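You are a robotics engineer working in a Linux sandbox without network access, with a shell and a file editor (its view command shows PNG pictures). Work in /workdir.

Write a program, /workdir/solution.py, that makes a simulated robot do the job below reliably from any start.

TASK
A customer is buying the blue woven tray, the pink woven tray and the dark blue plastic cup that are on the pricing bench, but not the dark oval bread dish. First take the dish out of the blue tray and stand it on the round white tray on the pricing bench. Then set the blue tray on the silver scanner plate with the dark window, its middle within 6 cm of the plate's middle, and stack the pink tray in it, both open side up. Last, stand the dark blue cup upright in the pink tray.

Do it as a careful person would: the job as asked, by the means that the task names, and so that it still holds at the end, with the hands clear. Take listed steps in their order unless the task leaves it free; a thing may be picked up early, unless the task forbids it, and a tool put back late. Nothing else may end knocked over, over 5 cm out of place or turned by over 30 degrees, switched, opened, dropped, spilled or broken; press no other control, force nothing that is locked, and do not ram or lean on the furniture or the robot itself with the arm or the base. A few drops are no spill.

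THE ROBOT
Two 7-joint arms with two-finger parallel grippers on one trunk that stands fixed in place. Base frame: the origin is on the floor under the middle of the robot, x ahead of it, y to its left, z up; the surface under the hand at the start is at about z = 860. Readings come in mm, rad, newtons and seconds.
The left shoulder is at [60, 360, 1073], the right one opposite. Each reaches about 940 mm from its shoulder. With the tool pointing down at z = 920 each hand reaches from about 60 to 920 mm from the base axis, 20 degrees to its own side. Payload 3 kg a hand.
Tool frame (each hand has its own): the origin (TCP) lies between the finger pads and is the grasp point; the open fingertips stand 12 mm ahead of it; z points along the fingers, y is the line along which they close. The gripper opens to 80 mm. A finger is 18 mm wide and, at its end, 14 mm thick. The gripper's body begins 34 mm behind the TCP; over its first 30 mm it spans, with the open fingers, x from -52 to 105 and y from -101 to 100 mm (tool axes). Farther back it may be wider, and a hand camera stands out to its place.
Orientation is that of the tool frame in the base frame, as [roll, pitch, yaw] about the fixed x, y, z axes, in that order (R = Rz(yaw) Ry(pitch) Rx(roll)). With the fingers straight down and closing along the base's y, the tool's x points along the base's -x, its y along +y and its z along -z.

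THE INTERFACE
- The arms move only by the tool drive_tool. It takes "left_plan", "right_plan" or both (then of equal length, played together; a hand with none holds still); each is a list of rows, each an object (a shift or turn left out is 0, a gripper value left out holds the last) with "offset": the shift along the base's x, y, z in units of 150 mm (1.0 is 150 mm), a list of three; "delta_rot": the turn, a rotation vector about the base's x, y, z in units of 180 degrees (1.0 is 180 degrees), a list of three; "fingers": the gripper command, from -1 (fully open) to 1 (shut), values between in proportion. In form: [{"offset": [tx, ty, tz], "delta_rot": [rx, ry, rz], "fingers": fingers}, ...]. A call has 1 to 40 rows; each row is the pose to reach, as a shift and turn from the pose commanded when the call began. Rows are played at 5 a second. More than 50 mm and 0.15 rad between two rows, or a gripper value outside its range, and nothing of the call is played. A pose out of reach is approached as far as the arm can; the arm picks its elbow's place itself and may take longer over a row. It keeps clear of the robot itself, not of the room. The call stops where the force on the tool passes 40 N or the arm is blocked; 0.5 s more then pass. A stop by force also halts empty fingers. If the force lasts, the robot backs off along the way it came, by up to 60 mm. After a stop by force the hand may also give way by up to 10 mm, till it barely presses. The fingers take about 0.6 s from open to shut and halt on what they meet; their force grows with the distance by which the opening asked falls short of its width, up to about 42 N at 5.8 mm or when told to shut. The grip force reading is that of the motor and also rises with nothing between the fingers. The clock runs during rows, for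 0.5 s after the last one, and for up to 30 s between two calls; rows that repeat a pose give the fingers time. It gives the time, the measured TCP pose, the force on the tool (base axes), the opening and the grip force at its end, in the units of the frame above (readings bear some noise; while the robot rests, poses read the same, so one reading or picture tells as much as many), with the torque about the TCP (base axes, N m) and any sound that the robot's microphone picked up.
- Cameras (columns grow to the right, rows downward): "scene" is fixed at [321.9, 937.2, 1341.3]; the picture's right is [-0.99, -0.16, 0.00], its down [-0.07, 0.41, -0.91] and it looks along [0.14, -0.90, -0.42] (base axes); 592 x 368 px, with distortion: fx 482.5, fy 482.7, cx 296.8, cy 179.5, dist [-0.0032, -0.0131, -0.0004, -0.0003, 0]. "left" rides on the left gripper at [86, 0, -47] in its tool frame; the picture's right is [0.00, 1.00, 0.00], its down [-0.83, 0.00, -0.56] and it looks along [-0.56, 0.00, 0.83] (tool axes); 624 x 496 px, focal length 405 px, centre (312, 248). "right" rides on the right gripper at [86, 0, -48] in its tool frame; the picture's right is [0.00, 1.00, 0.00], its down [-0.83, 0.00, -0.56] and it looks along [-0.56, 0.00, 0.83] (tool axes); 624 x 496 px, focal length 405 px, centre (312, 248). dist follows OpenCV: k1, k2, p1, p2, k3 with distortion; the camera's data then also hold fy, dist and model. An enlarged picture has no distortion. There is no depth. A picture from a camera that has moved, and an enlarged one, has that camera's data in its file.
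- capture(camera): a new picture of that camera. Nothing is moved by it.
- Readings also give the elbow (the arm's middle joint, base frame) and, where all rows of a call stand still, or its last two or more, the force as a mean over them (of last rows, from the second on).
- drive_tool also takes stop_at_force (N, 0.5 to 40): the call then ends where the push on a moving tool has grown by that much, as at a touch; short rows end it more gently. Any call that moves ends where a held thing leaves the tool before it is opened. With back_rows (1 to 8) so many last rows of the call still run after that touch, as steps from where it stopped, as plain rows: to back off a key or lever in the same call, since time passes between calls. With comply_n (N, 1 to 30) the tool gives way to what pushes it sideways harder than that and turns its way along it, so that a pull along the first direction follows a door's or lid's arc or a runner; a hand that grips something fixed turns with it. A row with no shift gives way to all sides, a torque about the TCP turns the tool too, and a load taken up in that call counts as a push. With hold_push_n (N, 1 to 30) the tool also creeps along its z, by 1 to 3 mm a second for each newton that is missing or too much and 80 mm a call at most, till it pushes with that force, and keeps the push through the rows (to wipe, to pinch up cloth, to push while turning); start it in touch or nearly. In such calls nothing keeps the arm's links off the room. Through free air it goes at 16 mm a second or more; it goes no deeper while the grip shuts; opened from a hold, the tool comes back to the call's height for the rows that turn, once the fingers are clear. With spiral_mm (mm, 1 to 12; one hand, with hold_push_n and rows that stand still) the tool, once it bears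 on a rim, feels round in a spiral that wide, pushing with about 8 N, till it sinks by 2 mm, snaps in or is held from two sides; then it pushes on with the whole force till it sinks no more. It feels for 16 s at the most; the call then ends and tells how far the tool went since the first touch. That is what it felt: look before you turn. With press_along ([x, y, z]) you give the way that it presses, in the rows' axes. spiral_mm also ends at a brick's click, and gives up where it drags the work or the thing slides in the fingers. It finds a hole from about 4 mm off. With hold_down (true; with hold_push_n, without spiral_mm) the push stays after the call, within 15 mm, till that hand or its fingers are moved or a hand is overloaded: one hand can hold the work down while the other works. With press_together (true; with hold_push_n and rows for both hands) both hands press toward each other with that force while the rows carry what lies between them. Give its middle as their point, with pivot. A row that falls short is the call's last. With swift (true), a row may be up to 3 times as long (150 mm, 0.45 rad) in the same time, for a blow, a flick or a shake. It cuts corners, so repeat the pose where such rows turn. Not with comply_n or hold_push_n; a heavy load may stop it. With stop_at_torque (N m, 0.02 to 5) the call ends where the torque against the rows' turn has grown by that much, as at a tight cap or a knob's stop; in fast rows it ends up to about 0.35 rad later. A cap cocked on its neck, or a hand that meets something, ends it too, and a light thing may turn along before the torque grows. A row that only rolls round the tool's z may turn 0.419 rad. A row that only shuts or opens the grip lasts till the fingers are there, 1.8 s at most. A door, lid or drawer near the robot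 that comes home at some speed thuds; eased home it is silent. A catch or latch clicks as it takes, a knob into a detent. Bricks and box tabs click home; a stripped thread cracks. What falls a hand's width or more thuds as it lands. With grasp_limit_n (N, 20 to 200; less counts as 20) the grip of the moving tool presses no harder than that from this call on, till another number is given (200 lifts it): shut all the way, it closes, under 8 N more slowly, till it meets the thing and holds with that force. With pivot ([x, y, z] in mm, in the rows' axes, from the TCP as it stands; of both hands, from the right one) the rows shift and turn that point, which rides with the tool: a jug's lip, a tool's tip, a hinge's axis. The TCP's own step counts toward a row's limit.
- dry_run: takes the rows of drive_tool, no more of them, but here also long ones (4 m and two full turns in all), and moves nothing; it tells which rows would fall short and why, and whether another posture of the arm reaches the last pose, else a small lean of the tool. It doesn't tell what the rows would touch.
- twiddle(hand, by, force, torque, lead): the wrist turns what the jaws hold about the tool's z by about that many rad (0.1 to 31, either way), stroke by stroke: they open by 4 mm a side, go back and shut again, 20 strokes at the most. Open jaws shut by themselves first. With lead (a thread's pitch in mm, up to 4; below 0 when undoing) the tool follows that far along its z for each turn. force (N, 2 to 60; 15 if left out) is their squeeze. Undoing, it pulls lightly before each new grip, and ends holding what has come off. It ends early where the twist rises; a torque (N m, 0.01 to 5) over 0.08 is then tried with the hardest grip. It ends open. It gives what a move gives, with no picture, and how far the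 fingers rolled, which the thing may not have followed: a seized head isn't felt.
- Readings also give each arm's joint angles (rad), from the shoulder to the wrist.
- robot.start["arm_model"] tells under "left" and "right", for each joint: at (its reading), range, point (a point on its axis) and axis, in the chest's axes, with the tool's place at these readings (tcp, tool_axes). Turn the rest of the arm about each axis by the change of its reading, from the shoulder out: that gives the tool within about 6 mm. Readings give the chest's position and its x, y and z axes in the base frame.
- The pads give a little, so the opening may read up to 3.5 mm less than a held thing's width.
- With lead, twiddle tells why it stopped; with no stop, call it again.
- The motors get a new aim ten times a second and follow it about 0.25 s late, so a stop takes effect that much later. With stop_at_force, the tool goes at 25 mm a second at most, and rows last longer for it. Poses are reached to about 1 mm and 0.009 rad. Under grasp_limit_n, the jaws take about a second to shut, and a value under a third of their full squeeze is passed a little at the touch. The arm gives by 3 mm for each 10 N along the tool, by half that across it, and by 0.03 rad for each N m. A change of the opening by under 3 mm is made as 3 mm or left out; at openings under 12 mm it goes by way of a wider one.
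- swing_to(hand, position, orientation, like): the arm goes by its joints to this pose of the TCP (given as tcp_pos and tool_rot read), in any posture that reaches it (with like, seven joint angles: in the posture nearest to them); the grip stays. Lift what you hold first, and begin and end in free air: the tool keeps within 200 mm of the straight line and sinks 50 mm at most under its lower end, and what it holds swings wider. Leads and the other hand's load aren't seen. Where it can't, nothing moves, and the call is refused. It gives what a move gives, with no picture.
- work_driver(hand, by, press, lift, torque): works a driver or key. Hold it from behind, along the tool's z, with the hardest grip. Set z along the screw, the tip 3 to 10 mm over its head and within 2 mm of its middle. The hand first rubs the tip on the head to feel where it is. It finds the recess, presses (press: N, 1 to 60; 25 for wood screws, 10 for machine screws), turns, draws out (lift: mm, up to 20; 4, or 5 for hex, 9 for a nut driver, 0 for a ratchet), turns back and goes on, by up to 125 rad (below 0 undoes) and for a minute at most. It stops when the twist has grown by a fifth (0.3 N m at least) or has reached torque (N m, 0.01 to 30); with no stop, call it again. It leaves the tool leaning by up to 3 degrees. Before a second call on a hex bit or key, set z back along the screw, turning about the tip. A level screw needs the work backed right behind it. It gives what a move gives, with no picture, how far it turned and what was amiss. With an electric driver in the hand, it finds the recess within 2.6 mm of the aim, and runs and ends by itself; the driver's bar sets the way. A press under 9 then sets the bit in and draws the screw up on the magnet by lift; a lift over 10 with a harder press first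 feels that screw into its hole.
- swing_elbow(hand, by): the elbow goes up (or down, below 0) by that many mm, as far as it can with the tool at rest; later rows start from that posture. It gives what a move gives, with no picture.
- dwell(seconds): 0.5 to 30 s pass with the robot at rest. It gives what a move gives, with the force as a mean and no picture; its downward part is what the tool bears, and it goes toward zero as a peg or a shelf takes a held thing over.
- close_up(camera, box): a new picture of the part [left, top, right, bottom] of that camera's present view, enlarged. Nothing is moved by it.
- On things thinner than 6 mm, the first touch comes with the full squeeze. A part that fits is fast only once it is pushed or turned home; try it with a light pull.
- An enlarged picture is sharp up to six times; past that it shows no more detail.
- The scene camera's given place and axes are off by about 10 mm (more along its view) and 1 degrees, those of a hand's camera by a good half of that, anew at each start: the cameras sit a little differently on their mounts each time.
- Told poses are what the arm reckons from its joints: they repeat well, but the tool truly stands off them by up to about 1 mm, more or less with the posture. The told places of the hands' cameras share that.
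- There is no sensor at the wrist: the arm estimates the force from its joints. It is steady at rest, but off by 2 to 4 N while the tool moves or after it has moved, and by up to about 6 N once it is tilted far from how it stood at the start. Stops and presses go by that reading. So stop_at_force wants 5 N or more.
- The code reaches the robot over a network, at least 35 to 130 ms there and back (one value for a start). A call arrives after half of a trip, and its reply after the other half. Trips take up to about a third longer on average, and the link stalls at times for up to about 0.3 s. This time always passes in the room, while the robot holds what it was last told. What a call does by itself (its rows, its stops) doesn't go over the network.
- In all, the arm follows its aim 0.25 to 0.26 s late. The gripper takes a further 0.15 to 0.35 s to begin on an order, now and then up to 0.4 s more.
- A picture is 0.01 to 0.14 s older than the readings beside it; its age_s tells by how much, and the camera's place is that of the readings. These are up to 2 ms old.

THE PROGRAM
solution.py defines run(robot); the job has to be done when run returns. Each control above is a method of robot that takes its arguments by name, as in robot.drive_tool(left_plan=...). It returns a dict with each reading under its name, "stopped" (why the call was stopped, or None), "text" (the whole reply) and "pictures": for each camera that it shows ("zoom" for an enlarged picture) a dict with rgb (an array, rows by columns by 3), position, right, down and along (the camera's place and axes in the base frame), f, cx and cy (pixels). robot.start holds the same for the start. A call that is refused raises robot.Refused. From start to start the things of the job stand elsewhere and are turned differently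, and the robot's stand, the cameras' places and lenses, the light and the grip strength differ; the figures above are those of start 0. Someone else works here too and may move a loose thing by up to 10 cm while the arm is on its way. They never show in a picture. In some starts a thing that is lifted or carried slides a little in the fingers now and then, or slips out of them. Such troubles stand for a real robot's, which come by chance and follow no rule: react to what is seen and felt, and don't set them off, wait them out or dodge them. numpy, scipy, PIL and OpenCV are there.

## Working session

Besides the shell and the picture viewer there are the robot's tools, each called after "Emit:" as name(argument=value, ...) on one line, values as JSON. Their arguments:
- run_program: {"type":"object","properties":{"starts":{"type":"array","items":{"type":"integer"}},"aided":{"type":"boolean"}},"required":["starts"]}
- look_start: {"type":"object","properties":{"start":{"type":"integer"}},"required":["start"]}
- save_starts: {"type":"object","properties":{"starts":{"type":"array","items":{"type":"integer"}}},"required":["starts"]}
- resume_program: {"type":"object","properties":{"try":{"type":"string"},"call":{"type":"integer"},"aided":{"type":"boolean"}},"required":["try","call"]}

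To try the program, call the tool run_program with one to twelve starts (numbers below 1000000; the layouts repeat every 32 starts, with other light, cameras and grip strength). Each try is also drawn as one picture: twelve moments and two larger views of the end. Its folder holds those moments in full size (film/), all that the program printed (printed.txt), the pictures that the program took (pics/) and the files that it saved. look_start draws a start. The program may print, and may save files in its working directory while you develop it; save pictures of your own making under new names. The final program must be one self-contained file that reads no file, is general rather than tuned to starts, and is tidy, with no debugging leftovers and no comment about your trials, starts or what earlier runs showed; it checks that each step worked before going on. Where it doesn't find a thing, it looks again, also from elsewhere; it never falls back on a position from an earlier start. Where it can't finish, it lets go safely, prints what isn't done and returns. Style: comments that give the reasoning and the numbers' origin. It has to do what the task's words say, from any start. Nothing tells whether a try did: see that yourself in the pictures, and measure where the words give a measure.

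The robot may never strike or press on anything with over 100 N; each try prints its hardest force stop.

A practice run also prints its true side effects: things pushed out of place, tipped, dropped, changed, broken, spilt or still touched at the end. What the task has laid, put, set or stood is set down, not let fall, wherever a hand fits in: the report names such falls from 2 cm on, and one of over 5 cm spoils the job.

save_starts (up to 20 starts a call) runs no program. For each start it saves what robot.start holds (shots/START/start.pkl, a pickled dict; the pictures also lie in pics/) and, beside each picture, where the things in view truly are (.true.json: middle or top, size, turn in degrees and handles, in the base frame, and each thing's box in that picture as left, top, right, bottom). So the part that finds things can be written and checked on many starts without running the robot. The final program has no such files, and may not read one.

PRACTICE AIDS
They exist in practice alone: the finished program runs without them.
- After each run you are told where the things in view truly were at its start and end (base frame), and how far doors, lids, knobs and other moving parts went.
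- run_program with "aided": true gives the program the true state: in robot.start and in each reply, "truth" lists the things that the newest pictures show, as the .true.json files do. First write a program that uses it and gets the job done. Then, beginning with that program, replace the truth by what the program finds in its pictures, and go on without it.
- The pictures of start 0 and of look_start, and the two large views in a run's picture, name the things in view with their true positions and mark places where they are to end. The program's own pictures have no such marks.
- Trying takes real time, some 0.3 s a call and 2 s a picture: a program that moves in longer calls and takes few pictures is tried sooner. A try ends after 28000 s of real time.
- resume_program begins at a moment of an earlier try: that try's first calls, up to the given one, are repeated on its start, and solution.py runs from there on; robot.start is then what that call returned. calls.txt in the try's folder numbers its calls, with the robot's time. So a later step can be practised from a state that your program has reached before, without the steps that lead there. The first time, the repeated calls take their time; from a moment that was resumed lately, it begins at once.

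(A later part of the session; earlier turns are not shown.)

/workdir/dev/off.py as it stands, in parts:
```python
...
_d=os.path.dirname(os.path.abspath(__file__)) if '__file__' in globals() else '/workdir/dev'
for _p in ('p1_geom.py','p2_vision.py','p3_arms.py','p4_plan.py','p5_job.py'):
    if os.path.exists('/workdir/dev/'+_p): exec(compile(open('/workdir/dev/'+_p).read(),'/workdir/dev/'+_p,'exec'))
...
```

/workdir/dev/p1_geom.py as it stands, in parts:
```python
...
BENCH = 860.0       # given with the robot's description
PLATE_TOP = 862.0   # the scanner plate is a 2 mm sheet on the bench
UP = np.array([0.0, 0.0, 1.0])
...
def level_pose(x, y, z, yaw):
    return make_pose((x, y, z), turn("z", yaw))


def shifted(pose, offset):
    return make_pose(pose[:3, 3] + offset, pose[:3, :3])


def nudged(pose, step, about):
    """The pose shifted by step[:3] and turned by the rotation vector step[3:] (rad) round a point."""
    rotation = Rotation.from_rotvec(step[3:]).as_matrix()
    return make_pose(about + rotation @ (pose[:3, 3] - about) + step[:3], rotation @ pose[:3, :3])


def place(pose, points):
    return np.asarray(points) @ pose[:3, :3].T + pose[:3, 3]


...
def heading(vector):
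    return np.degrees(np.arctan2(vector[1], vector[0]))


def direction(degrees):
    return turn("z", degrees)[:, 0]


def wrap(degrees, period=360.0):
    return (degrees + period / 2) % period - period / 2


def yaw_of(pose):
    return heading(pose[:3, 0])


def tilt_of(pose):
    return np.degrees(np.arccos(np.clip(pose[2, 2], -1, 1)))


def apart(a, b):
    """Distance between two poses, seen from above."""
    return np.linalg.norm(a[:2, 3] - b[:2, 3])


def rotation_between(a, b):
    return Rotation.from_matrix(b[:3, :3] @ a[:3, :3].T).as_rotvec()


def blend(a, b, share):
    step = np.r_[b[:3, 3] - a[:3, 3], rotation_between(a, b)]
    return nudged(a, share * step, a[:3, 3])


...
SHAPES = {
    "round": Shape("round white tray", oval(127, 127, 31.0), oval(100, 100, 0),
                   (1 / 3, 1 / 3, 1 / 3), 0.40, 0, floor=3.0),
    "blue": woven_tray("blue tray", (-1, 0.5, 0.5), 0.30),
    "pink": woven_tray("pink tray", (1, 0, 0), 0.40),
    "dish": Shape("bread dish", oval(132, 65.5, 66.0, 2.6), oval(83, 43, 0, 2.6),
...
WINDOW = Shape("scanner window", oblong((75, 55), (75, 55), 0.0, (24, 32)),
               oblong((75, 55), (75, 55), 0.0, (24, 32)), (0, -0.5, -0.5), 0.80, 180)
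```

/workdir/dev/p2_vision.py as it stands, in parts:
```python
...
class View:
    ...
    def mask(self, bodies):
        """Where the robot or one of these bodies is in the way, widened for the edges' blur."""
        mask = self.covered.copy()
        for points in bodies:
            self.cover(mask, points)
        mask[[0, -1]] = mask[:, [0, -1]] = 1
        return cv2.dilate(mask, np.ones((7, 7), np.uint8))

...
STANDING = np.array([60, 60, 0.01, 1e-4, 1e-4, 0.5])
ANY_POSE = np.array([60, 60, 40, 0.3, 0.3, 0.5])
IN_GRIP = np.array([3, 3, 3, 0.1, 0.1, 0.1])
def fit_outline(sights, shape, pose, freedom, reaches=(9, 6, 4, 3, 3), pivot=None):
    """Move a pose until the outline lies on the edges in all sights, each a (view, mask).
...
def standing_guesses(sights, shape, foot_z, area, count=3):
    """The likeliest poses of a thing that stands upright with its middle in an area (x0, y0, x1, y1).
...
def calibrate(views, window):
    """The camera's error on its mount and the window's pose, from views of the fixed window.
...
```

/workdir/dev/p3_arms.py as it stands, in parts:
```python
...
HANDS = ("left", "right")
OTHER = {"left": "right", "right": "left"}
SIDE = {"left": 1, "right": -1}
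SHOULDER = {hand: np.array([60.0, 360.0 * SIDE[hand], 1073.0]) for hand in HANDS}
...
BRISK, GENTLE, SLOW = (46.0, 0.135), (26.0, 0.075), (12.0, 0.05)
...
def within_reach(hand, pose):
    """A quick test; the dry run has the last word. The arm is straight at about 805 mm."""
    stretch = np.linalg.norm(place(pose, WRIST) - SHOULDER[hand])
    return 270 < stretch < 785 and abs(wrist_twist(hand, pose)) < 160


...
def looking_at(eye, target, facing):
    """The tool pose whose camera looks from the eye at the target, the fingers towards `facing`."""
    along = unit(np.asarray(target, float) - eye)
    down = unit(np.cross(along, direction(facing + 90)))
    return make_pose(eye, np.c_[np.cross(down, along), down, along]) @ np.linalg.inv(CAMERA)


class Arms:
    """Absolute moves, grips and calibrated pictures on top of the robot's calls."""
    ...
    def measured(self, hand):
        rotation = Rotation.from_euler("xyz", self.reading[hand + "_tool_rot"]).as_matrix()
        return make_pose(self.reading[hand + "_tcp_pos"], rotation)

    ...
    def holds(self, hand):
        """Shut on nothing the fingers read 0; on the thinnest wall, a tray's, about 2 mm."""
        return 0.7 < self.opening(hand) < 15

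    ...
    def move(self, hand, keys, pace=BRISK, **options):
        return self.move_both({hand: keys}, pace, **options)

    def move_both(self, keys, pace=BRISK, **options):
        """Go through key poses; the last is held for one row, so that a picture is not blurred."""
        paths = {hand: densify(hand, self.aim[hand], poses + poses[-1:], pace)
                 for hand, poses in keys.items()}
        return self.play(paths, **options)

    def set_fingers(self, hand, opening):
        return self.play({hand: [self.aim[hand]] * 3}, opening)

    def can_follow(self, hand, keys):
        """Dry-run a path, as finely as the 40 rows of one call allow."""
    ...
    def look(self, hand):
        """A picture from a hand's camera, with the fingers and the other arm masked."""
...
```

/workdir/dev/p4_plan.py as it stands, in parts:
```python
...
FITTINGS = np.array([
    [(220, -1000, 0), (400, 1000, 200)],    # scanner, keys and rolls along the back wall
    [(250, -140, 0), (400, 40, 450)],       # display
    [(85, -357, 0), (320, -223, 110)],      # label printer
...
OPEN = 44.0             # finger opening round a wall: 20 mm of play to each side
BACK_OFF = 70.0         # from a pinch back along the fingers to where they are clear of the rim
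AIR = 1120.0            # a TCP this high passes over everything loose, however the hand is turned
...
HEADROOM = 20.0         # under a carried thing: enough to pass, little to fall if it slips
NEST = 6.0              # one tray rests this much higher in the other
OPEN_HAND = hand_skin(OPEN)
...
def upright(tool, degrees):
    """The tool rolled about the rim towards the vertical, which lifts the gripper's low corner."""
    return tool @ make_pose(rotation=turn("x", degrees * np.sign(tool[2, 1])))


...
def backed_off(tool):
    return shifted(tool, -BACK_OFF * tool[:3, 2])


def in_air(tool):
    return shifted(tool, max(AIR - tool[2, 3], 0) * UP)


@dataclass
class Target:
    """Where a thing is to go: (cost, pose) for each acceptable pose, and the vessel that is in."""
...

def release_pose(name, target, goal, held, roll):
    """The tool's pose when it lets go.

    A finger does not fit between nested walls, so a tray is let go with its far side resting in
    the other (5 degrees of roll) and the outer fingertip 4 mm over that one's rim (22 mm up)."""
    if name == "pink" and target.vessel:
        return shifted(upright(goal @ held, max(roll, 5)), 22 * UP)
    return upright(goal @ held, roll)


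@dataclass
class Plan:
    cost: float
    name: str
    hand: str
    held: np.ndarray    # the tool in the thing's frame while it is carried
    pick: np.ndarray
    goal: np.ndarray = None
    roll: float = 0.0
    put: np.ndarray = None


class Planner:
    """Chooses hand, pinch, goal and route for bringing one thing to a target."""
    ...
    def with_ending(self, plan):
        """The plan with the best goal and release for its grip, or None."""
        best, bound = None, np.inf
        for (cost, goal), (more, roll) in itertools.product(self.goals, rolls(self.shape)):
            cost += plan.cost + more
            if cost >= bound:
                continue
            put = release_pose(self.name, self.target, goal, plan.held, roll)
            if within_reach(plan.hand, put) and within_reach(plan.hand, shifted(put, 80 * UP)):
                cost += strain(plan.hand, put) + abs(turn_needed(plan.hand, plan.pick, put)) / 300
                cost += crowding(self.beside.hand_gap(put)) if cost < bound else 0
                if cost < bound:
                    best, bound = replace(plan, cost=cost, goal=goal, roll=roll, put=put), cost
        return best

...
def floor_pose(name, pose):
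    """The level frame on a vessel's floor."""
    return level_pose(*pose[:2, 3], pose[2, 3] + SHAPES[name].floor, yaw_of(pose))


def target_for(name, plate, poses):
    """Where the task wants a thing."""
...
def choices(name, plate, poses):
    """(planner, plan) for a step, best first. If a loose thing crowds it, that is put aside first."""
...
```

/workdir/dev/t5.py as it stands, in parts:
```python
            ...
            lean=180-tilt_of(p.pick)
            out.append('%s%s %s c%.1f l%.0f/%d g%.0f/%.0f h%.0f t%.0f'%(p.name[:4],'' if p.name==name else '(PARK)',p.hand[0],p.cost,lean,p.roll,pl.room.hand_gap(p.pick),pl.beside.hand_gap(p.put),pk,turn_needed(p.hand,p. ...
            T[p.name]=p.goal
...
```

View /workdir/view/m1.png

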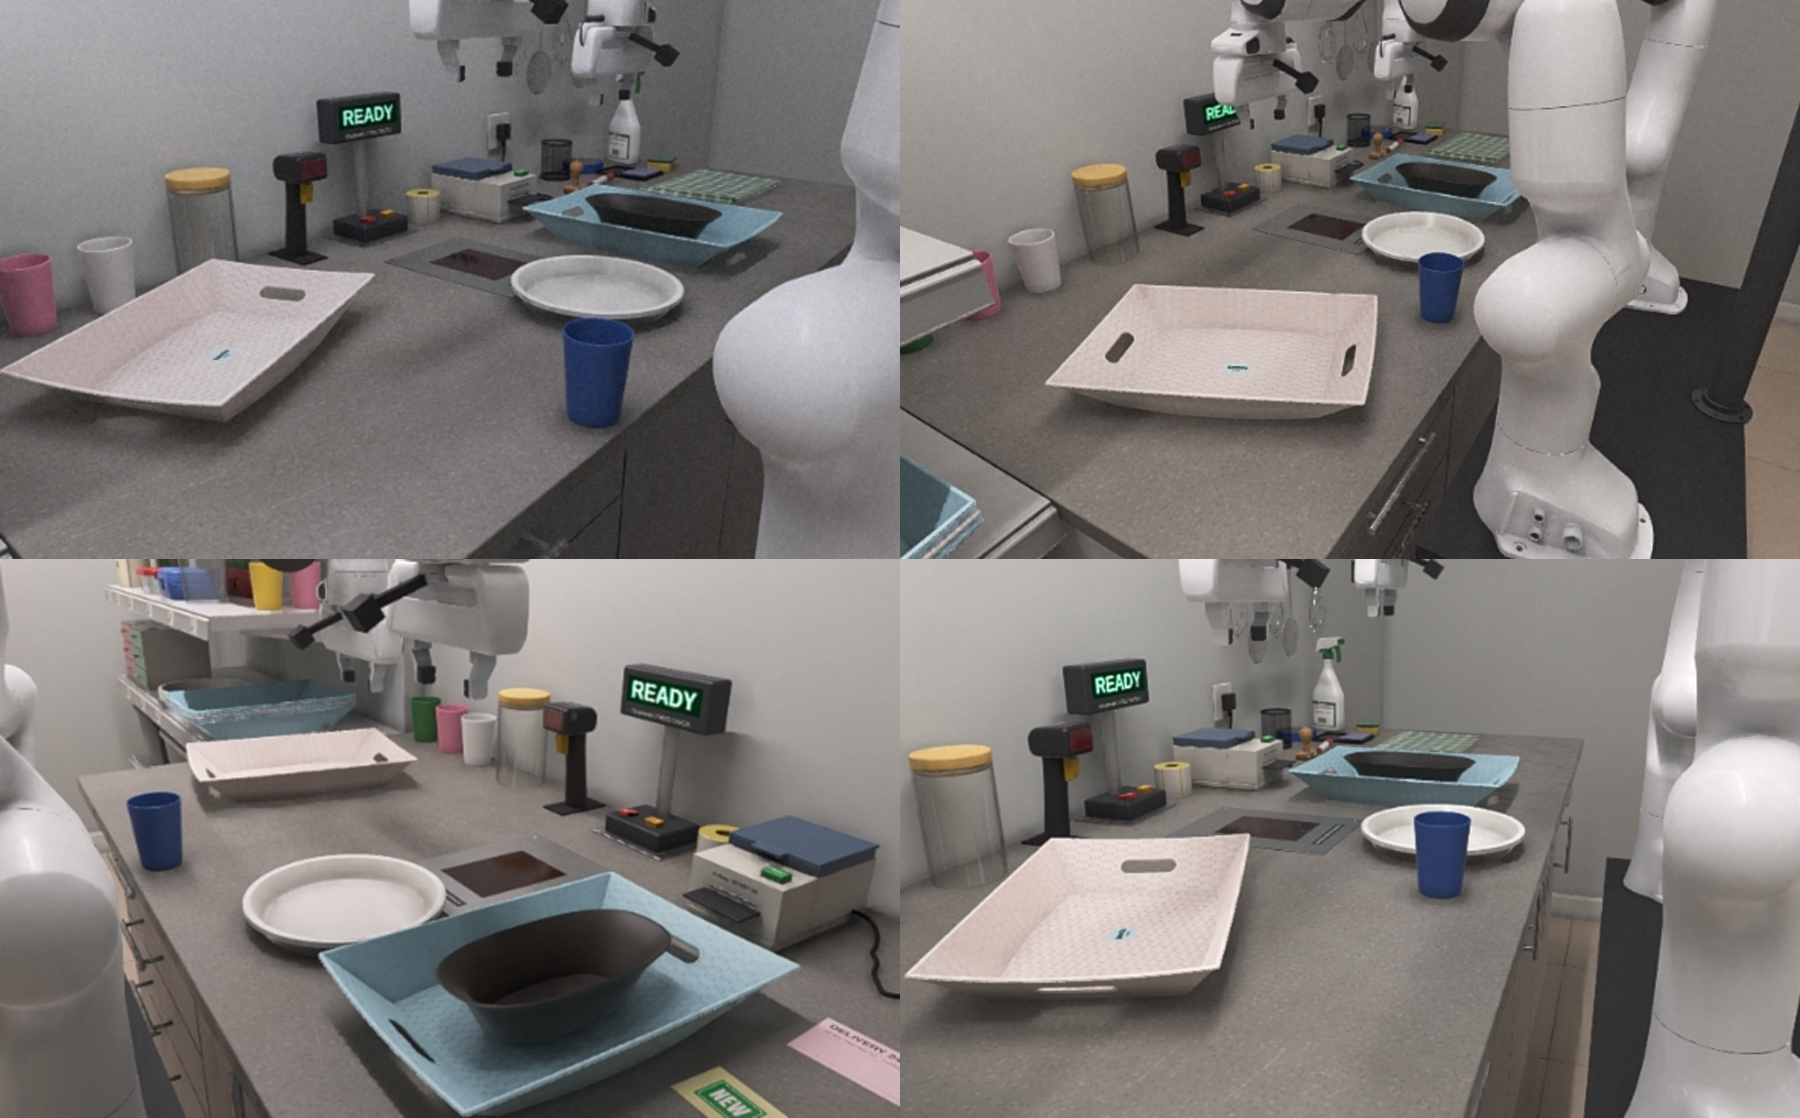

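```bash
cd /workdir/dev; python3 - <<'E'
s=open('p4_plan.py').read()
s=s.replace('''    [(220, -1000, 0), (400, 1000, 200)],    # scanner, keys and rolls along the back wall
''','''    [(220, -1000, 0), (400, 230, 200)],     # scanner, keys and rolls along the back wall
    [(243, 230, 0), (400, 1000, 200)],      # jar and spare cups
''')
old=s[s.index('def release_pose'):s.index('@dataclass\nclass Plan')]
new='''def release_pose(name, target, goal, held, roll):
    """The tool's pose when it lets go. The sag in the grip ends as the thing lands.

    A finger does not fit between nested walls, so a tray is let go with its far side resting in
    the other (5 degrees of roll) and the outer fingertip 4 mm over that one's rim (22 mm up)."""
    sag = max(np.degrees(np.arcsin(abs(held[2, 1]))) - SHAPES[name].wall, 0)
    if name == "pink" and target.vessel:
        return shifted(upright(goal @ held, sag + max(roll, 5)), 22 * UP)
    return shifted(upright(goal @ held, sag + roll), -PRESS * UP)


'''
s=s.replace(old,new)
s=s.replace('''NEST = 6.0 ''','''PRESS = 3.0             # aiming this much too low makes sure of the landing and costs under 10 N
NEST = 6.0 ''')
s=s.replace("    roll: float = 0.0\n","").replace("goal=goal, roll=roll, put=put","goal=goal, put=put")
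open('p4_plan.py','w').write(s)
s=open('t5.py').read()
s=s.replace("lean,p.roll,","lean,180-tilt_of(p.put),")
open('t5.py','w').write(s)
E
cat > p5_job.py <<'E'


# ---------------------------------------------------------------- keeping track of the things

AREA = (200, -750, 1000, 750)   # the part of the bench that the arms can work on


def merit(fit):
    return fit.support * min(fit.shown / 0.5, 1)


def convincing(fit):
    return fit.shown > 0.25 and fit.support > 0.7


class Scene:
    """Where the things are, as last seen."""

    def __init__(self, plate):
        self.plate = plate
        self.poses = {}

    def sights(self, name, views):
        """The views, masked for the things that reach higher than this one and so can hide it."""
        bodies = {other: place(pose, SHAPES[other].corners) for other, pose in self.poses.items()}
        top = bodies.pop(name)[:, 2].max() if name in bodies else BENCH + SHAPES[name].height
        return [(view, view.mask([body for body in bodies.values() if body[:, 2].max() > top + 3]))
                for view in views]

    def ground(self, name, pose):
        """The height of a thing's foot if it stands at this place."""
        if name == "pink" and "blue" in self.poses and apart(pose, self.poses["blue"]) < 30:
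            return self.poses["blue"][2, 3] + NEST
        for vessel in ("pink", "blue", "round") if name in ("dish", "cup") else ():
            if vessel in self.poses and apart(pose, self.poses[vessel]) < 120:
                return floor_pose(vessel, self.poses[vessel])[2, 3]
        return PLATE_TOP if apart(pose, self.plate) < 120 else BENCH

    def refine(self, name, sights, guess):
        """Fit a thing near a guess. It counts as standing unless a free pose fits clearly better."""
        shape = SHAPES[name]
        level = level_pose(*guess[:2, 3], self.ground(name, guess), yaw_of(guess))
        standing = fit_outline(sights, shape, level, STANDING)
        free = fit_outline(sights, shape, guess, ANY_POSE)
        return free if free.support > standing.support + 0.1 else standing

    def search(self, name, sights):
        guesses = standing_guesses(sights, SHAPES[name], BENCH, AREA)
        return max((self.refine(name, sights, guess) for guess in guesses), key=merit)

    def update(self, views, held=None):
        """Bring the poses up to date, the tallest things first. Returns the names of those seen."""
        seen = set()
        for name in ("cup", "dish", "pink", "blue", "round"):
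            if name == held:
                continue
            sights = self.sights(name, views)
            fit = self.refine(name, sights, self.poses[name]) if name in self.poses else None
            if fit and fit.shown <= 0.25:
                continue   # out of sight: no news
            if not (fit and convincing(fit)):
                fit = self.search(name, sights)
            if convincing(fit):
                self.poses[name] = fit.pose
                seen.add(name)
            else:
                self.poses.pop(name, None)
        return seen

    def follow_grip(self, plan, tool, views):
        """The tool's pose in the held thing's frame: things sag in the pinch and may slide."""
        sights = self.sights(plan.name, views)
        expected = tool @ np.linalg.inv(plan.held)
        fits = []
        for sag, swing in itertools.product((0, 0.07, -0.07), repeat=2):
            guess = nudged(expected, np.r_[0, 0, 0, sag * tool[:3, 0] + swing * tool[:3, 1]], tool[:3, 3])
            fits.append(fit_outline(sights, SHAPES[plan.name], guess, IN_GRIP, pivot=tool[:3, 3]))
        best = max(fits, key=lambda fit: fit.support)
        self.poses[plan.name] = best.pose if best.support > 0.6 else expected
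        return np.linalg.inv(self.poses[plan.name]) @ tool

    def is_done(self, name):
        vessel = {"dish": "round", "pink": "blue", "cup": "pink"}.get(name, name)
        if name not in self.poses or vessel not in self.poses:
            return False
        pose, below = self.poses[name], self.plate if name == "blue" else self.poses[vessel]
        x, y, z = np.abs(place(np.linalg.inv(below), pose[:3, 3]))
        in_place = {
            "dish": np.hypot(x, y) < 35,   # further out, its foot climbs the round tray's wall
            "blue": np.hypot(x, y) < 55,   # the task's 60 mm, less what vision may be off
            "pink": np.hypot(x, y) < 15 and abs(wrap(yaw_of(pose) - yaw_of(below), 180)) < 6,
            "cup": x < 120 and y < 80,     # on the tray's floor
        }[name]
        return in_place and z < NEST + 10 and tilt_of(pose) < 5


# ---------------------------------------------------------------- the job

STEPS = {
    "dish": "stand the bread dish on the round white tray",
    "blue": "set the blue tray on the scanner plate",
    "pink": "stack the pink tray in the blue one",
    "cup": "stand the cup in the pink tray",
}
GUARD = 15.0    # N: well over the force reading's drift of 6 N, far under anything that harms


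class Setback(Exception):
    """Something did not go as planned; a new survey decides how to go on."""


def overview(hand, middle):
    """From 610 mm up a picture spans 940 mm, so the two hands cover the counter between them."""
    eye = np.array([middle[0] - 310, middle[1] + 100 + 300 * SIDE[hand], 1470])
    return looking_at(eye, eye + (128, 0, -600), 0)


def watching(hand, point):
    """Looking at a point from the hand's own side, high enough to leave the other arm room."""
    eye = np.array([np.clip(point[0] - 150, 330, 500), np.clip(point[1] + 330 * SIDE[hand], -600, 500), 1420])
    return looking_at(eye, point, -50 * SIDE[hand])


class Job:
    def __init__(self, robot):
        self.arms = Arms(robot)
        self.scene = None
        self.failed = []

    def look_from(self, poses):
        self.arms.move_both({hand: [pose] for hand, pose in poses.items()}, opening=80)
        return [self.arms.look(hand) for hand in poses]

    def find_window(self):
        """The plate's window, sought in front of the robot and then further round."""
        for middle in ((740, -80), (620, 100), (820, -250)):
            views = self.look_from({hand: overview(hand, middle) for hand in HANDS})
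            for view in views[::-1]:
                sights = [(view, view.mask([]))]
                for guess in standing_guesses(sights, WINDOW, PLATE_TOP, AREA):
                    fit = fit_outline(sights, WINDOW, guess, STANDING)
                    if fit.shown > 0.8 and fit.support > 0.7:
                        return level_pose(*fit.pose[:3, 3], wrap(yaw_of(fit.pose), 180))
        raise Setback("the scanner plate is not to be seen")

    def calibrate_cameras(self):
        """Show each camera the window from afar and from two bearings; returns the plate's pose."""
        window, found = self.find_window(), []
        middle = window[:3, 3]
        for hand in HANDS:
            views = []
            for back, up, aside in ((330, 540, 0), (230, 330, -35), (230, 330, 25)):
                bearing = heading(middle - SHOULDER[hand]) + aside * SIDE[hand]
                poses = [looking_at(middle - (back + more) * direction(bearing) + up * UP, middle, bearing)
                         for more in range(0, 200, 20)]
                pose = next((pose for pose in poses if within_reach(hand, pose)), poses[-1])
                views += self.look_from({hand: pose})
            self.arms.mount[hand], plate = calibrate(views, window)
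            found.append(plate)
            self.arms.move(hand, [overview(hand, middle)])
        return blend(*found, 0.5)

    def survey(self):
        """Find all things, looking again from elsewhere while one is missing."""
        scene, middle = self.scene, self.scene.plate[:3, 3]
        views = self.look_from({hand: overview(hand, middle) for hand in HANDS})
        for x, y in ((-150, 0), (-250, 400), (0, 300), (None, None)):
            if len(scene.poses) < len(SHAPES):
                scene.update(views)   # what stands in what is known only after a first pass
            seen = scene.update(views) | ({"blue"} if scene.is_done("pink") else set())
            if len(seen) == len(SHAPES) or x is None:
                return
            views += self.look_from({hand: watching(hand, middle + (x, y * SIDE[hand], 0)) for hand in HANDS})

    def choose(self, name):
        """The best plan for a step that the arm can follow and that has not failed twice."""
        scene = self.scene
        for needed in (name, {"dish": "round", "pink": "blue", "cup": "pink"}.get(name, name)):
            if needed not in scene.poses:
                raise Setback(f"the {SHAPES[needed].label} is not to be seen")
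        for planner, plan in choices(name, scene.plate, scene.poses)[:25]:
            if sum(np.allclose(plan.pick, pick, atol=5) and np.allclose(plan.pick[:3, :3], pick[:3, :3], atol=0.1)
                   for pick in self.failed) >= 2:
                continue
            route = planner.route(plan, planner.pose)
            hover = backed_off(plan.pick)
            if route and self.arms.can_follow(plan.hand, [in_air(hover), hover, plan.pick, *route, plan.put]):
                return plan, planner.target.vessel is None and plan.name != name
        raise Setback(f"no clear grip on the {SHAPES[name].label} is in reach")

    def pick_up(self, plan):
        arms, scene, hand, name = self.arms, self.scene, plan.hand, plan.name
        hover, planned = backed_off(plan.pick), dict(scene.poses)
        arms.move_both({hand: [in_air(hover)], OTHER[hand]: [watching(OTHER[hand], plan.goal[:3, 3])]})
        if not arms.move(hand, [hover], opening=OPEN):
            raise Setback("the hand was stopped on its way down")

        # A last look, for anything may have been moved meanwhile.
        scene.update([arms.look(side) for side in HANDS])
        for other, pose in planned.items():
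            if other not in scene.poses or shift_between(other, pose, scene.poses[other]) > 12:
                raise Setback(f"the {SHAPES[other].label} is no longer where it was")
        pick = scene.poses[name] @ np.linalg.inv(planned[name]) @ plan.pick if SHAPES[name].period else \
            shifted(plan.pick, scene.poses[name][:3, 3] - planned[name][:3, 3])

        self.failed.append(plan.pick)
        if not arms.move(hand, [backed_off(pick), pick], GENTLE, stop_at_force=GUARD):
            raise Setback(f"the fingers met something at the {SHAPES[name].label}")
        arms.set_fingers(hand, 0)
        if not arms.holds(hand):
            raise Setback(f"the fingers missed the {SHAPES[name].label}")
        lifted = pick @ np.linalg.inv(plan.pick) @ planned[name] @ plan.held
        self.carry(plan, [shifted(lifted, 30 * UP)], SLOW)
        self.failed.pop()

    def carry(self, plan, keys, pace, **options):
        arrived = self.arms.move(plan.hand, keys, pace, **options)
        if not self.arms.holds(plan.hand):
            raise Setback(f"the {SHAPES[plan.name].label} slipped out of the fingers")
        return arrived

    def bring(self, plan, aside):
        """Carry the held thing over its goal, looking again at it and the goal after every long way."""
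        arms, scene, hand, name = self.arms, self.scene, plan.hand, plan.name
        for _ in range(5):
            views = [arms.look(side) for side in HANDS]
            plan = replace(plan, cost=0, pick=arms.aim[hand], held=scene.follow_grip(plan, arms.measured(hand), views))
            scene.update(views, held=name)
            target = Target([(0, plan.goal)]) if aside else target_for(name, scene.plate, scene.poses)
            planner = Planner(scene.plate, scene.poses, name, target)
            plan = planner.with_ending(plan)
            route = planner.route(plan, scene.poses[name])
            near = apart(plan.goal, scene.poses[name]) < 40
            self.carry(plan, route, GENTLE)
            if near:
                return plan
        raise Setback("x")

    def set_down(self, plan):
        arms, hand = self.arms, plan.hand
        level = plan.goal @ plan.held
        # Stay level for as long as the gripper's low corner allows: it rises 1.7 mm a degree of roll.
        roll = np.degrees(np.linalg.norm(rotation_between(level, plan.put)))
        low = shifted(level, (plan.put[2, 3] - level[2, 3] + 1.7 * roll + PRESS) * UP)
        self.carry(plan, [low, plan.put], SLOW, stop_at_force=GUARD)
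        arms.set_fingers(hand, OPEN)
        self.scene.poses[plan.name] = plan.goal
        # Leave along the wall, so that the rim cannot catch on the outer pad.
        clear = shifted(arms.aim[hand], -BACK_OFF * level[:3, 2])
        arms.move(hand, [clear], GENTLE)
        arms.move(hand, [in_air(clear)])

    def withdraw(self):
        for hand in HANDS:
            if self.arms.aim[hand][2, 3] < AIR - 10:
                self.arms.set_fingers(hand, OPEN)
                clear = backed_off(self.arms.aim[hand])
                self.arms.move(hand, [clear, in_air(clear)], GENTLE)

    def to_do(self):
        return [name for name in STEPS if not (self.scene and self.scene.is_done(name))]

    def work(self):
        self.scene = Scene(self.calibrate_cameras())
        self.survey()
        for _ in range(10):
            if not self.to_do():
                return
            try:
                plan, aside = self.choose(self.to_do()[0])
                self.pick_up(plan)
                self.set_down(self.bring(plan, aside))
            except Setback as setback:
                print(f"Setback: {setback}.")
                self.withdraw()
            self.survey()


def shift_between(name, a, b):
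    """How far a thing's rim has moved between two poses."""
    turned = wrap(yaw_of(a) - yaw_of(b), SHAPES[name].period) if SHAPES[name].period else 0
    return apart(a, b) + abs(np.radians(turned)) * SHAPES[name].radius


def run(robot):
    job = Job(robot)
    try:
        job.work()
    except (Setback, robot.Refused) as reason:
        print(f"Stopped: {reason}.")
        job.withdraw()
    for name in job.to_do():
        print(f"Not done: {STEPS[name]}.")
    if not job.to_do():
        print("All done.")
E
cat > devlog.py <<'E'


# ======== dev logging
import builtins, pickle, traceback, time as _time
np.set_printoptions(precision=1, suppress=True, linewidth=200)
def log(*a): builtins.print(*a, file=open("out.txt", "a"))
def print(*a): log("PRINT", *a); builtins.print(*a)
def P(T): return "(%.1f %.1f %.1f y%.1f t%.1f)" % (*T[:3, 3], yaw_of(T), tilt_of(T))
SHOTS = []; TRUTH = {}; SPY = []
def _truth(x):
    for t in x.get("truth") or []:
        n = {"bread dish": "dish", "round tray": "round", "plastic cup": "cup", "woven tray": "tray"}.get(t["name"])
        if not n or t["centre"][1] > 720: continue
        v = (*t["centre"], t["foot_top_z"][0], t["yaw"] + (90 if n == "tray" else 0), t["tilt"])
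        TRUTH.setdefault(n, {})[v] = None
class Spy:
    def __init__(s, r): s.r = r; s.start = r.start; s.Refused = r.Refused; s.n = 0; s.last = r.start; SPY.append(s)
    def __getattr__(s, k):
        f = getattr(s.r, k)
        def g(**kw):
            s.n += 1
            try: x = f(**kw)
            except Exception as e:
                log("  REFUSED", k, e); raise
            if k == "dry_run":
                if "short" in x["text"]: log("  #%d dry" % s.n, x["text"][:170])
            elif k == "capture":
                _truth(x); SHOTS.append(dict(n=s.n, cam=kw["camera"], pic=x["pictures"][kw["camera"]], truth=x.get("truth"), read={a: b for a, b in s.last.items() if a not in ("pictures", "text", "truth")}))
            else:
                s.last = x
                for h in HANDS:
                    if h + "_plan" in kw and (x[h + "_tcp_pos"][2] < 1130 or x["stopped"] or "short" in x["text"]):
                        log("  #%d t%.1f %s n%d" % (s.n, x["time_s"], h[0], len(kw[h + "_plan"])), x[h + "_tcp_pos"], "F", x[h + "_contact_force"], "op", x[h + "_opening"], x[h + "_gripper_force"], (x["stopped"] or "")[:110], *[l[:150] for l in x["text"].split("\n") if "sound" in l or "heard" in l or "short" in l])
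            return x
        return g
def _wrap(cls, name, after):
    f = getattr(cls, name)
    def g(self, *a, **k):
        pre = dict(poses=dict(self.poses), plate=self.plate) if cls is Scene else None
        r = f(self, *a, **k); after(self, r, a, k, pre); return r
    setattr(cls, name, g)
_LAST = {}
def _refined(self, r, a, k, pre): _LAST[id(r.pose)] = r
def _updated(self, r, a, k, pre):
    SHOTS.append(dict(update=[v.told for v in a[0]], held=k.get("held"), before=pre["poses"], after=dict(self.poses), plate=self.plate, mount=dict(JOB[0].arms.mount), n=SPY[0].n))
    def one(n):
        if n not in self.poses: return n + " LOST"
        if n not in r: return ""
        f = _LAST.get(id(self.poses[n])); c = place(self.poses[n], UP * SHAPES[n].height / 2)
        s = "%s %.0f,%.0f,%.0f y%.0f t%.0f [%.2f %.2f]" % (n, *c[:2], self.poses[n][2, 3], yaw_of(self.poses[n]), tilt_of(self.poses[n]), f.shown, f.support)
        return s
    log(" see#%d" % SPY[0].n, " | ".join(filter(None, map(one, SHAPES))))
    if TRUTH: log("    true", " | ".join("%s %.0f,%.0f,%.0f y%.0f t%.0f" % (n, v[0], v[1], v[3], v[4], v[5]) for n in TRUTH for v in TRUTH[n] if (n, v) not in _LAST)); _LAST.update({(n, v): 1 for n in TRUTH for v in TRUTH[n]}); TRUTH.clear()
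def _gripped(self, r, a, k, pre):
    d = np.linalg.inv(a[0].held) @ r; T = self.poses[a[0].name]
    SHOTS.append(dict(grip=[v.told for v in a[2]], name=a[0].name, held=a[0].held, tool=a[1], before=pre["poses"], found=r, plate=self.plate, mount=dict(JOB[0].arms.mount), n=SPY[0].n))
    log(" grip", a[0].name, "d", d[:3, 3], np.degrees(Rotation.from_matrix(d[:3, :3]).as_rotvec()), "centre", place(T, UP * SHAPES[a[0].name].height / 2), "y%.1f t%.1f" % (yaw_of(T), tilt_of(T)))
_wrap(Scene, "refine", _refined); _wrap(Scene, "update", _updated); _wrap(Scene, "follow_grip", _gripped)
JOB = []
_wrap(Job, "__init__", lambda s, r, a, k, p: JOB.append(s))
_wrap(Job, "calibrate_cameras", lambda s, r, a, k, p: log("plate", P(r), {h: (m[:3], np.degrees(m[3:]) * 10) for h, m in s.arms.mount.items()}))
_wrap(Job, "choose", lambda s, r, a, k, p: log("PLAN", r[0].name, r[0].hand, "c%.1f" % r[0].cost, "pick", P(r[0].pick), "goal", P(r[0].goal), "put", P(r[0].put), r[1:]))
_wrap(Job, "bring", lambda s, r, a, k, p: log(" final goal", P(r.goal), "put", P(r.put)))
_run = run
def run(robot):
    t = _time.process_time()
    try: _run(Spy(robot))
    except Exception:
        log(traceback.format_exc()); builtins.print("CRASH")
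    finally:
        log("cpu", _time.process_time() - t); pickle.dump(SHOTS, open("shots.pkl", "wb"))
E
cat > build.sh <<'E'
#!/bin/bash
cd /workdir/dev
cat p1_geom.py p2_vision.py p3_arms.py p4_plan.py p5_job.py > ../solution.py
[ "$1" = dev ] && cat devlog.py >> ../solution.py
python3 -m py_compile ../solution.py && wc -l ../solution.py
E
chmod +x build.sh; ./build.sh dev; python3 t5.py 13 18 23 31 0 4 5
```

```text
1200 ../solution.py
13 dish r c2.1 l16/30 g15/22 h81 t-90 | blue r c7.4 l21/7 g15/6 h91 t97 s30,15,7 | pink l c1.3 l26/21 g22/13 h83 t-107 | cup l c1.3 l5/5 g22/22 h89 t7 s30,15,-83 7s
18 dish r c2.1 l16/30 g15/22 h81 t90 | blue r c0.5 l26/26 g22/18 h83 t90 s-15,0,-0 | pink l c0.2 l26/20 g22/22 h83 t69 | cup l c1.1 l5/5 g22/22 h89 t-0 s-15,0,90 6s
23 dish r c2.1 l16/30 g15/22 h81 t90 | pink(PARK) l c0.2 l26/25 g22/22 h20 t20 s-51,375,-83 | blue r c1.0 l26/26 g14/19 h94 t90 s15,0,-0 | pink l c0.6 l26/20 g22/22 h83 t83 | cup l c1.2 l5/5 g22/22 h89 t-0 s15,0,90 14s
31 dish r c2.1 l16/30 g15/22 h81 t-90 | blue r c5.8 l26/7 g9/6 h88 t90 s30,15,-0 | pink l c0.8 l26/20 g22/15 h83 t-24 | cup l c1.7 l5/5 g22/22 h89 t-0 s5,60,90 10s
0 dish r c2.1 l16/30 g15/22 h81 t90 | blue r c2.5 l26/20 g22/18 h83 t75 s-30,-30,-15 | pink l c1.8 l16/20 g22/22 h83 t83 | cup l c1.3 l5/5 g22/22 h89 t15 s-30,-30,-75 6s
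4 dish r c2.1 l16/30 g15/22 h81 t-90 | blue r c1.9 l21/26 g19/16 h97 t90 s30,0,-0 | pink l c0.4 l26/20 g22/22 h83 t-23 | cup r c1.3 l5/5 g22/22 h89 t-0 s30,0,90 7s
5 dish r c2.1 l16/30 g15/22 h81 t-90 | blue r c2.0 l21/26 g19/18 h89 t90 s45,0,-0 | pink l c0.5 l26/20 g22/22 h83 t-1 | cup r c1.8 l5/5 g22/22 h89 t0 s45,0,90 8s
```

Emit:
run_program(starts=[20], aided=true)

```text
start 20: the program ran to its end; ended at 289 s after 186 calls; force stops 0; side effects: none; picture: runs/008_start20/film.png
truly, at the start (base frame, mm): bread dish middle [600.0, -460.0, 898.0], turned 0.0 degrees; round tray middle [429.0, -158.0, 876.0], turned 92.0 degrees; woven tray middle [600.0, -460.0, 891.0], turned -90.0 degrees; scanner plate top [760.0, -150.0, 862.0], turned -90.0 degrees; woven tray middle [674.0, 374.0, 891.0], turned -147.0 degrees; plastic cup middle [419.0, 75.0, 910.0], turned -177.0 degrees; new tray top [674.0, 374.0, 864.0], turned -147.0 degrees; barcode scanner trigger middle [1006.0, 25.0, 985.0], turned to -0.0 degrees (shut 0.0, open 12.0); barcode scanner middle [1040.0, 25.0, 956.0], turned -90.0 degrees; promotion sticker middle [642.0, -645.0, 861.0], turned -94.0 degrees; lid middle [1055.0, 200.0, 1027.0], turned -80.0 degrees; print key middle [913.0, -478.0, 949.0], slid to -0.0 (shut 0.0, open 3.0); backing card middle [640.0, -680.0, 860.0], turned -94.0 degrees
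truly, at the end (base frame, mm): bread dish middle [407.0, -154.0, 897.0], turned 90.0 degrees; round tray middle [429.0, -158.0, 876.0], turned 92.0 degrees; woven tray middle [764.0, -152.0, 894.0], turned 0.0 degrees; scanner plate top [760.0, -150.0, 862.0], turned -90.0 degrees; woven tray middle [765.0, -152.0, 899.0], turned 180.0 degrees; plastic cup middle [419.0, 75.0, 910.0], turned -177.0 degrees; new tray top [765.0, -152.0, 872.0], turned 180.0 degrees
truly, parts that move: barcode scanner trigger turns from 0 (shut) to 12 (open) degrees: -0 at the start, -0 to -0 on the way, -0 at the end; print key slides from 0 (shut) to 3 (open) mm: -0 at the start, -0 to -0 on the way, -0 at the end; price checker switch turns from -12 (shut) to 12 (open) degrees: 12 at the start, 12 to 12 on the way, 12 at the end; printer lid turns from 0 (shut) to 95 (open) degrees: -0 at the start, -0 to -0 on the way, -0 at the end; clear key slides from 0 (shut) to 3 (open) mm: -0 at the start, -0 to -0 on the way, -0 at the end; left stock cupboard door turns from 0 (shut) to 108 (open) degrees: 0 at the start, 0 to 0 on the way, 0 at the end; top label chest drawer slides from 0 (shut) to 655 (open) mm: 0 at the start, 0 to 0 on the way, 0 at the end; second label chest drawer slides from 0 (shut) to 655 (open) mm: 0 at the start, 0 to 0 on the way, 0 at the end
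Setback: the bread dish is no longer where it was.
Setback: the bread dish is no longer where it was.
Setback: the dark blue cup is no longer where it was.
Not done: stand the cup in the pink tray.
```

```bash
cd /workdir; cut -c1-250 runs/008_start20/out.txt | head -70
```

```text
plate (759.0 -150.1 862.0 y0.0 t0.0) {'left': (array([-2.6, -5.9,  3.2]), array([-1. , -5.8, -2.1])), 'right': (array([-1.9,  2.7, -1.4]), array([-2.9, -5.6, -1.6]))}
 see#20 round 428,-157,860 y-0 t0 [1.00 1.00] | blue 599,-459,860 y-180 t0 [0.89 0.98] | pink 672,374,860 y123 t0 [1.00 1.00] | dish 601,-460,860 y0 t0 [1.00 1.00] | cup 418,75,860 y0 t0 [1.00 0.88]
    true dish 600,-460,864 y0 t0 | round 429,-158,860 y92 t0 | tray 600,-460,860 y0 t0 | tray 674,374,860 y-57 t0 | cup 419,75,860 y-177 t0
 see#20 round 428,-157,860 y-0 t0 [1.00 1.00] | blue 599,-459,860 y-180 t0 [0.89 0.98] | pink 672,374,860 y123 t0 [1.00 1.00] | dish 600,-460,864 y0 t0 [1.00 1.00] | cup 418,75,860 y0 t0 [1.00 0.88]
PLAN dish right c2.0 pick (600.2 -519.7 923.0 y-179.9 t164.0) goal (412.9 -157.3 863.0 y90.0 t0.0) put (472.9 -157.3 919.0 y-90.0 t150.0) (False,)
  #22 t28.4 r n9 [600.1, -538.9, 1120.3] F [0.2, 1.7, -0.2] op 80.0 0.1 
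  #23 t29.8 r n4 [599.7, -538.8, 990.2] F [-0.1, 0.7, -1.6] op 44.1 0.2 
 see#25 round 427,-156,860 y-0 t0 [1.00 1.00] | blue 596,-459,860 y-180 t0 [0.62 0.98] | dish 598,-459,864 y-0 t0 [0.69 0.95] | cup 417,76,860 y0 t0 [1.00 0.91]
    true 
  #26 t34.0 r n5 [597.9, -519.6, 923.4] F [0.0, 1.3, -0.2] op 44.1 0.0 
  #27 t35.9 r n3 [598.1, -519.1, 925.0] F [-1.5, 2.1, 1.0] op 6.3 22.8 
  #28 t37.7 r n6 [598.2, -519.2, 953.1] F [1.3, 0.9, -2.6] op 3.0 22.8 
 grip dish d [-0.8 -0.5 -0.3] [ 1.4 -0.  -0.6] centre [ 598.  -458.   928.6] y-0.7 t1.5
 see#30 round 427,-156,860 y-0 t0 [1.00 1.00] | blue 596,-460,860 y-180 t0 [0.57 1.00] | cup 417,76,860 y0 t0 [1.00 0.90]
    true dish 600,-459,895 y0 t0 | tray 600,-460,860 y0 t0
  #31 t45.2 r n32 [472.2, -155.6, 970.2] F [-0.7, -0.7, -2.7] op 3.0 23.3 
 grip dish d [ 2.7 -0.5 -0.6] [-0.6  0.4  1. ] centre [ 411.2 -154.1  943.1] y90.7 t1.2
 see#33 round 427,-156,860 y-0 t0 [0.63 1.00] | cup 417,76,860 y0 t0 [1.00 0.91]
    true dish 413,-154,907 y91 t2
  #34 t46.9 r n3 [472.7, -158.0, 969.8] F [-0.4, 0.2, -2.8] op 3.0 22.7 
 final goal (411.7 -155.6 863.0 y90.0 t0.0) put (473.0 -157.5 919.3 y-90.2 t150.8)
  #35 t49.8 r n7 [473.5, -157.7, 921.6] F [-1.0, 0.2, 5.5] op 3.0 23.3 
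  #36 t51.9 r n3 [473.5, -157.7, 921.8] F [-0.2, 1.6, -1.9] op 44.1 0.1 
  #37 t53.3 r n4 [506.9, -157.1, 980.2] F [0.1, 0.1, -3.0] op 44.1 0.1 
  #38 t55.0 r n5 [506.6, -157.7, 1120.0] F [0.7, -1.3, -1.7] op 44.1 0.0 
 see#41 round 428,-157,860 y-0 t0 [0.75 0.99] | blue 599,-459,860 y-180 t0 [0.89 0.98] | pink 672,374,860 y123 t0 [1.00 1.00] | dish 415,-158,872 y91 t8 [1.00 0.84] | cup 417,75,860 y0 t0 [1.00 0.88]
    true dish 414,-156,863 y90 t0
PLAN dish right c0.0 pick (353.5 -156.2 926.7 y-88.9 t145.4) goal (412.7 -157.0 863.0 y90.0 t0.0) put (352.7 -157.0 919.0 y-90.0 t150.0) (False,)
  #43 t62.5 r n15 [313.9, -150.0, 1120.3] F [1.1, 1.5, -0.1] op 80.0 0.0 
  #44 t64.1 r n4 [314.0, -149.6, 983.9] F [1.4, -0.7, -0.9] op 44.1 0.1 
 see#46 round 428,-157,858 y0 t1 [0.69 1.00] | blue 595,-459,860 y-180 t0 [0.63 0.99] | dish 412,-155,863 y90 t0 [0.77 0.78] | cup 417,76,860 y0 t0 [1.00 0.84]
    true 
  #47 t68.6 r n6 [352.4, -155.3, 922.4] F [2.3, -0.2, 0.3] op 44.1 0.0 
  #48 t70.4 r n3 [352.3, -155.3, 922.7] F [2.8, 0.1, 2.4] op 2.9 22.9 
  #49 t71.9 r n4 [352.1, -155.3, 951.7] F [1.4, 0.0, -1.8] op 3.0 23.7 
 grip dish d [-0.9 -0.9  0.9] [-0.   2.2 -0.5] centre [ 410.8 -154.4  925.9] y90.8 t2.2
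 see#51 round 427,-156,860 y0 t0 [0.62 0.86] | blue 595,-459,860 y-180 t0 [0.62 0.99] | pink 681,368,860 y127 t0 [0.29 0.93] | cup 417,76,860 y0 t0 [1.00 0.91]
    true dish 413,-156,892 y90 t0
  #52 t73.5 r n3 [352.9, -154.0, 969.7] F [1.8, 0.1, -3.0] op 3.0 23.2 
 final goal (411.8 -155.6 863.0 y90.0 t0.0) put (353.1 -154.7 918.7 y-90.7 t150.0)
  #53 t76.5 r n7 [352.7, -154.5, 922.5] F [0.1, -0.6, 6.1] op 2.9 23.2 
  #54 t78.9 r n3 [352.7, -154.4, 922.9] F [1.1, 1.4, -0.3] op 44.1 0.1 
  #55 t80.4 r n4 [317.8, -151.9, 979.6] F [0.9, -1.1, -2.8] op 44.1 0.0 
  #56 t82.0 r n5 [317.7, -152.2, 1120.3] F [1.4, -0.3, -1.6] op 44.1 0.1 
 see#59 round 428,-158,860 y0 t0 [0.77 0.97] | blue 599,-459,860 y-180 t0 [0.89 0.98] | pink 672,374,860 y123 t0 [1.00 1.00] | dish 416,-158,872 y91 t9 [1.00 0.83] | cup 417,75,860 y0 t0 [1.00 0.89]
    true 
PLAN dish right c0.0 pick (473.3 -153.5 935.9 y-88.9 t154.1) goal (412.8 -157.7 863.0 y90.0 t0.0) put (472.8 -157.6 919.0 y-90.0 t150.0) (False,)
  #61 t89.6 r n13 [503.1, -144.8, 1119.9] F [0.5, 1.2, -1.8] op 80.0 0.0 
  #62 t91.0 r n4 [502.6, -145.0, 998.8] F [0.8, -0.8, -0.6] op 44.1 0.1 
 see#64 round LOST | dish LOST | cup 417,76,860 y0 t0 [1.00 0.78]
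    true 
PRINT Setback: the bread dish is no longer where it was.
  #65 t93.3 r n3 [502.5, -145.0, 999.0] F [0.7, -0.6, -0.7] op 44.1 0.1 
  #66 t95.3 r n7 [532.0, -136.9, 1120.6] F [1.4, 2.3, -1.2] op 44.1 0.1 
 see#69 round 428,-158,860 y-0 t0 [0.77 0.99] | blue 599,-459,860 y-180 t0 [0.89 0.98] | pink 672,373,860 y123 t0 [1.00 1.00] | dish 416,-158,871 y91 t8 [1.00 0.82] | cup 417,74,860 y1 t0 [1.00 0.88]
    true 
 see#69 round 428,-158,860 y0 t0 [0.77 0.99] | blue 599,-459,860 y-180 t0 [0.89 0.98] | pink 672,373,860 y123 t0 [1.00 1.00] | dish 416,-158,871 y91 t8 [1.00 0.83] | cup 417,74,860 y1 t0 [1.00 0.88]
PLAN dish right c0.0 pick (473.3 -152.9 934.8 y-88.9 t154.1) goal (412.8 -157.6 863.0 y90.0 t0.0) put (472.8 -157.6 919.0 y-90.0 t150.0) (False,)
  #71 t103.0 r n13 [502.8, -144.7, 1119.5] F [0.9, 0.8, -2.7] op 80.0 0.1 
  #72 t104.5 r n4 [502.3, -145.1, 997.6] F [-0.6, -0.2, -1.5] op 44.1 0.1 
 see#74 round LOST | dish LOST | cup 417,76,860 y1 t0 [1.00 0.77]
    true 
PRINT Setback: the bread dish is no longer where it was.
  #75 t106.6 r n3 [502.5, -145.1, 997.7] F [-1.0, -0.7, -1.3] op 44.1 0.1 
  #76 t108.7 r n7 [532.0, -137.0, 1120.2] F [2.2, 1.8, -0.9] op 44.1 0.0 
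 see#79 round 428,-157,860 y0 t0 [0.72 0.99] | blue 599,-459,860 y-180 t0 [0.89 0.98] | pink 672,373,860 y123 t0 [1.00 1.00] | dish 413,-154,860 y90 t0 [1.00 0.72] | cup 418,75,860 y1 t0 [1.00 0.87]
    true 
 see#79 round 428,-157,860 y0 t0 [0.72 0.99] | blue 599,-459,860 y-180 t0 [0.89 0.98] | pink 672,373,860 y123 t0 [1.00 1.00] | dish 413,-156,863 y90 t0 [1.00 0.73] | cup 418,75,860 y1 t0 [1.00 0.87]
PLAN blue right c0.7 pick (598.1 -328.7 914.0 y-179.8 t154.0) goal (759.0 -150.1 862.0 y-90.0 t0.0) put (628.5 -150.2 913.0 y-90.0 t154.0) (False,)
  #81 t119.3 r n9 [597.6, -297.7, 1120.0] F [1.5, 0.4, -1.0] op 80.0 0.1 
```

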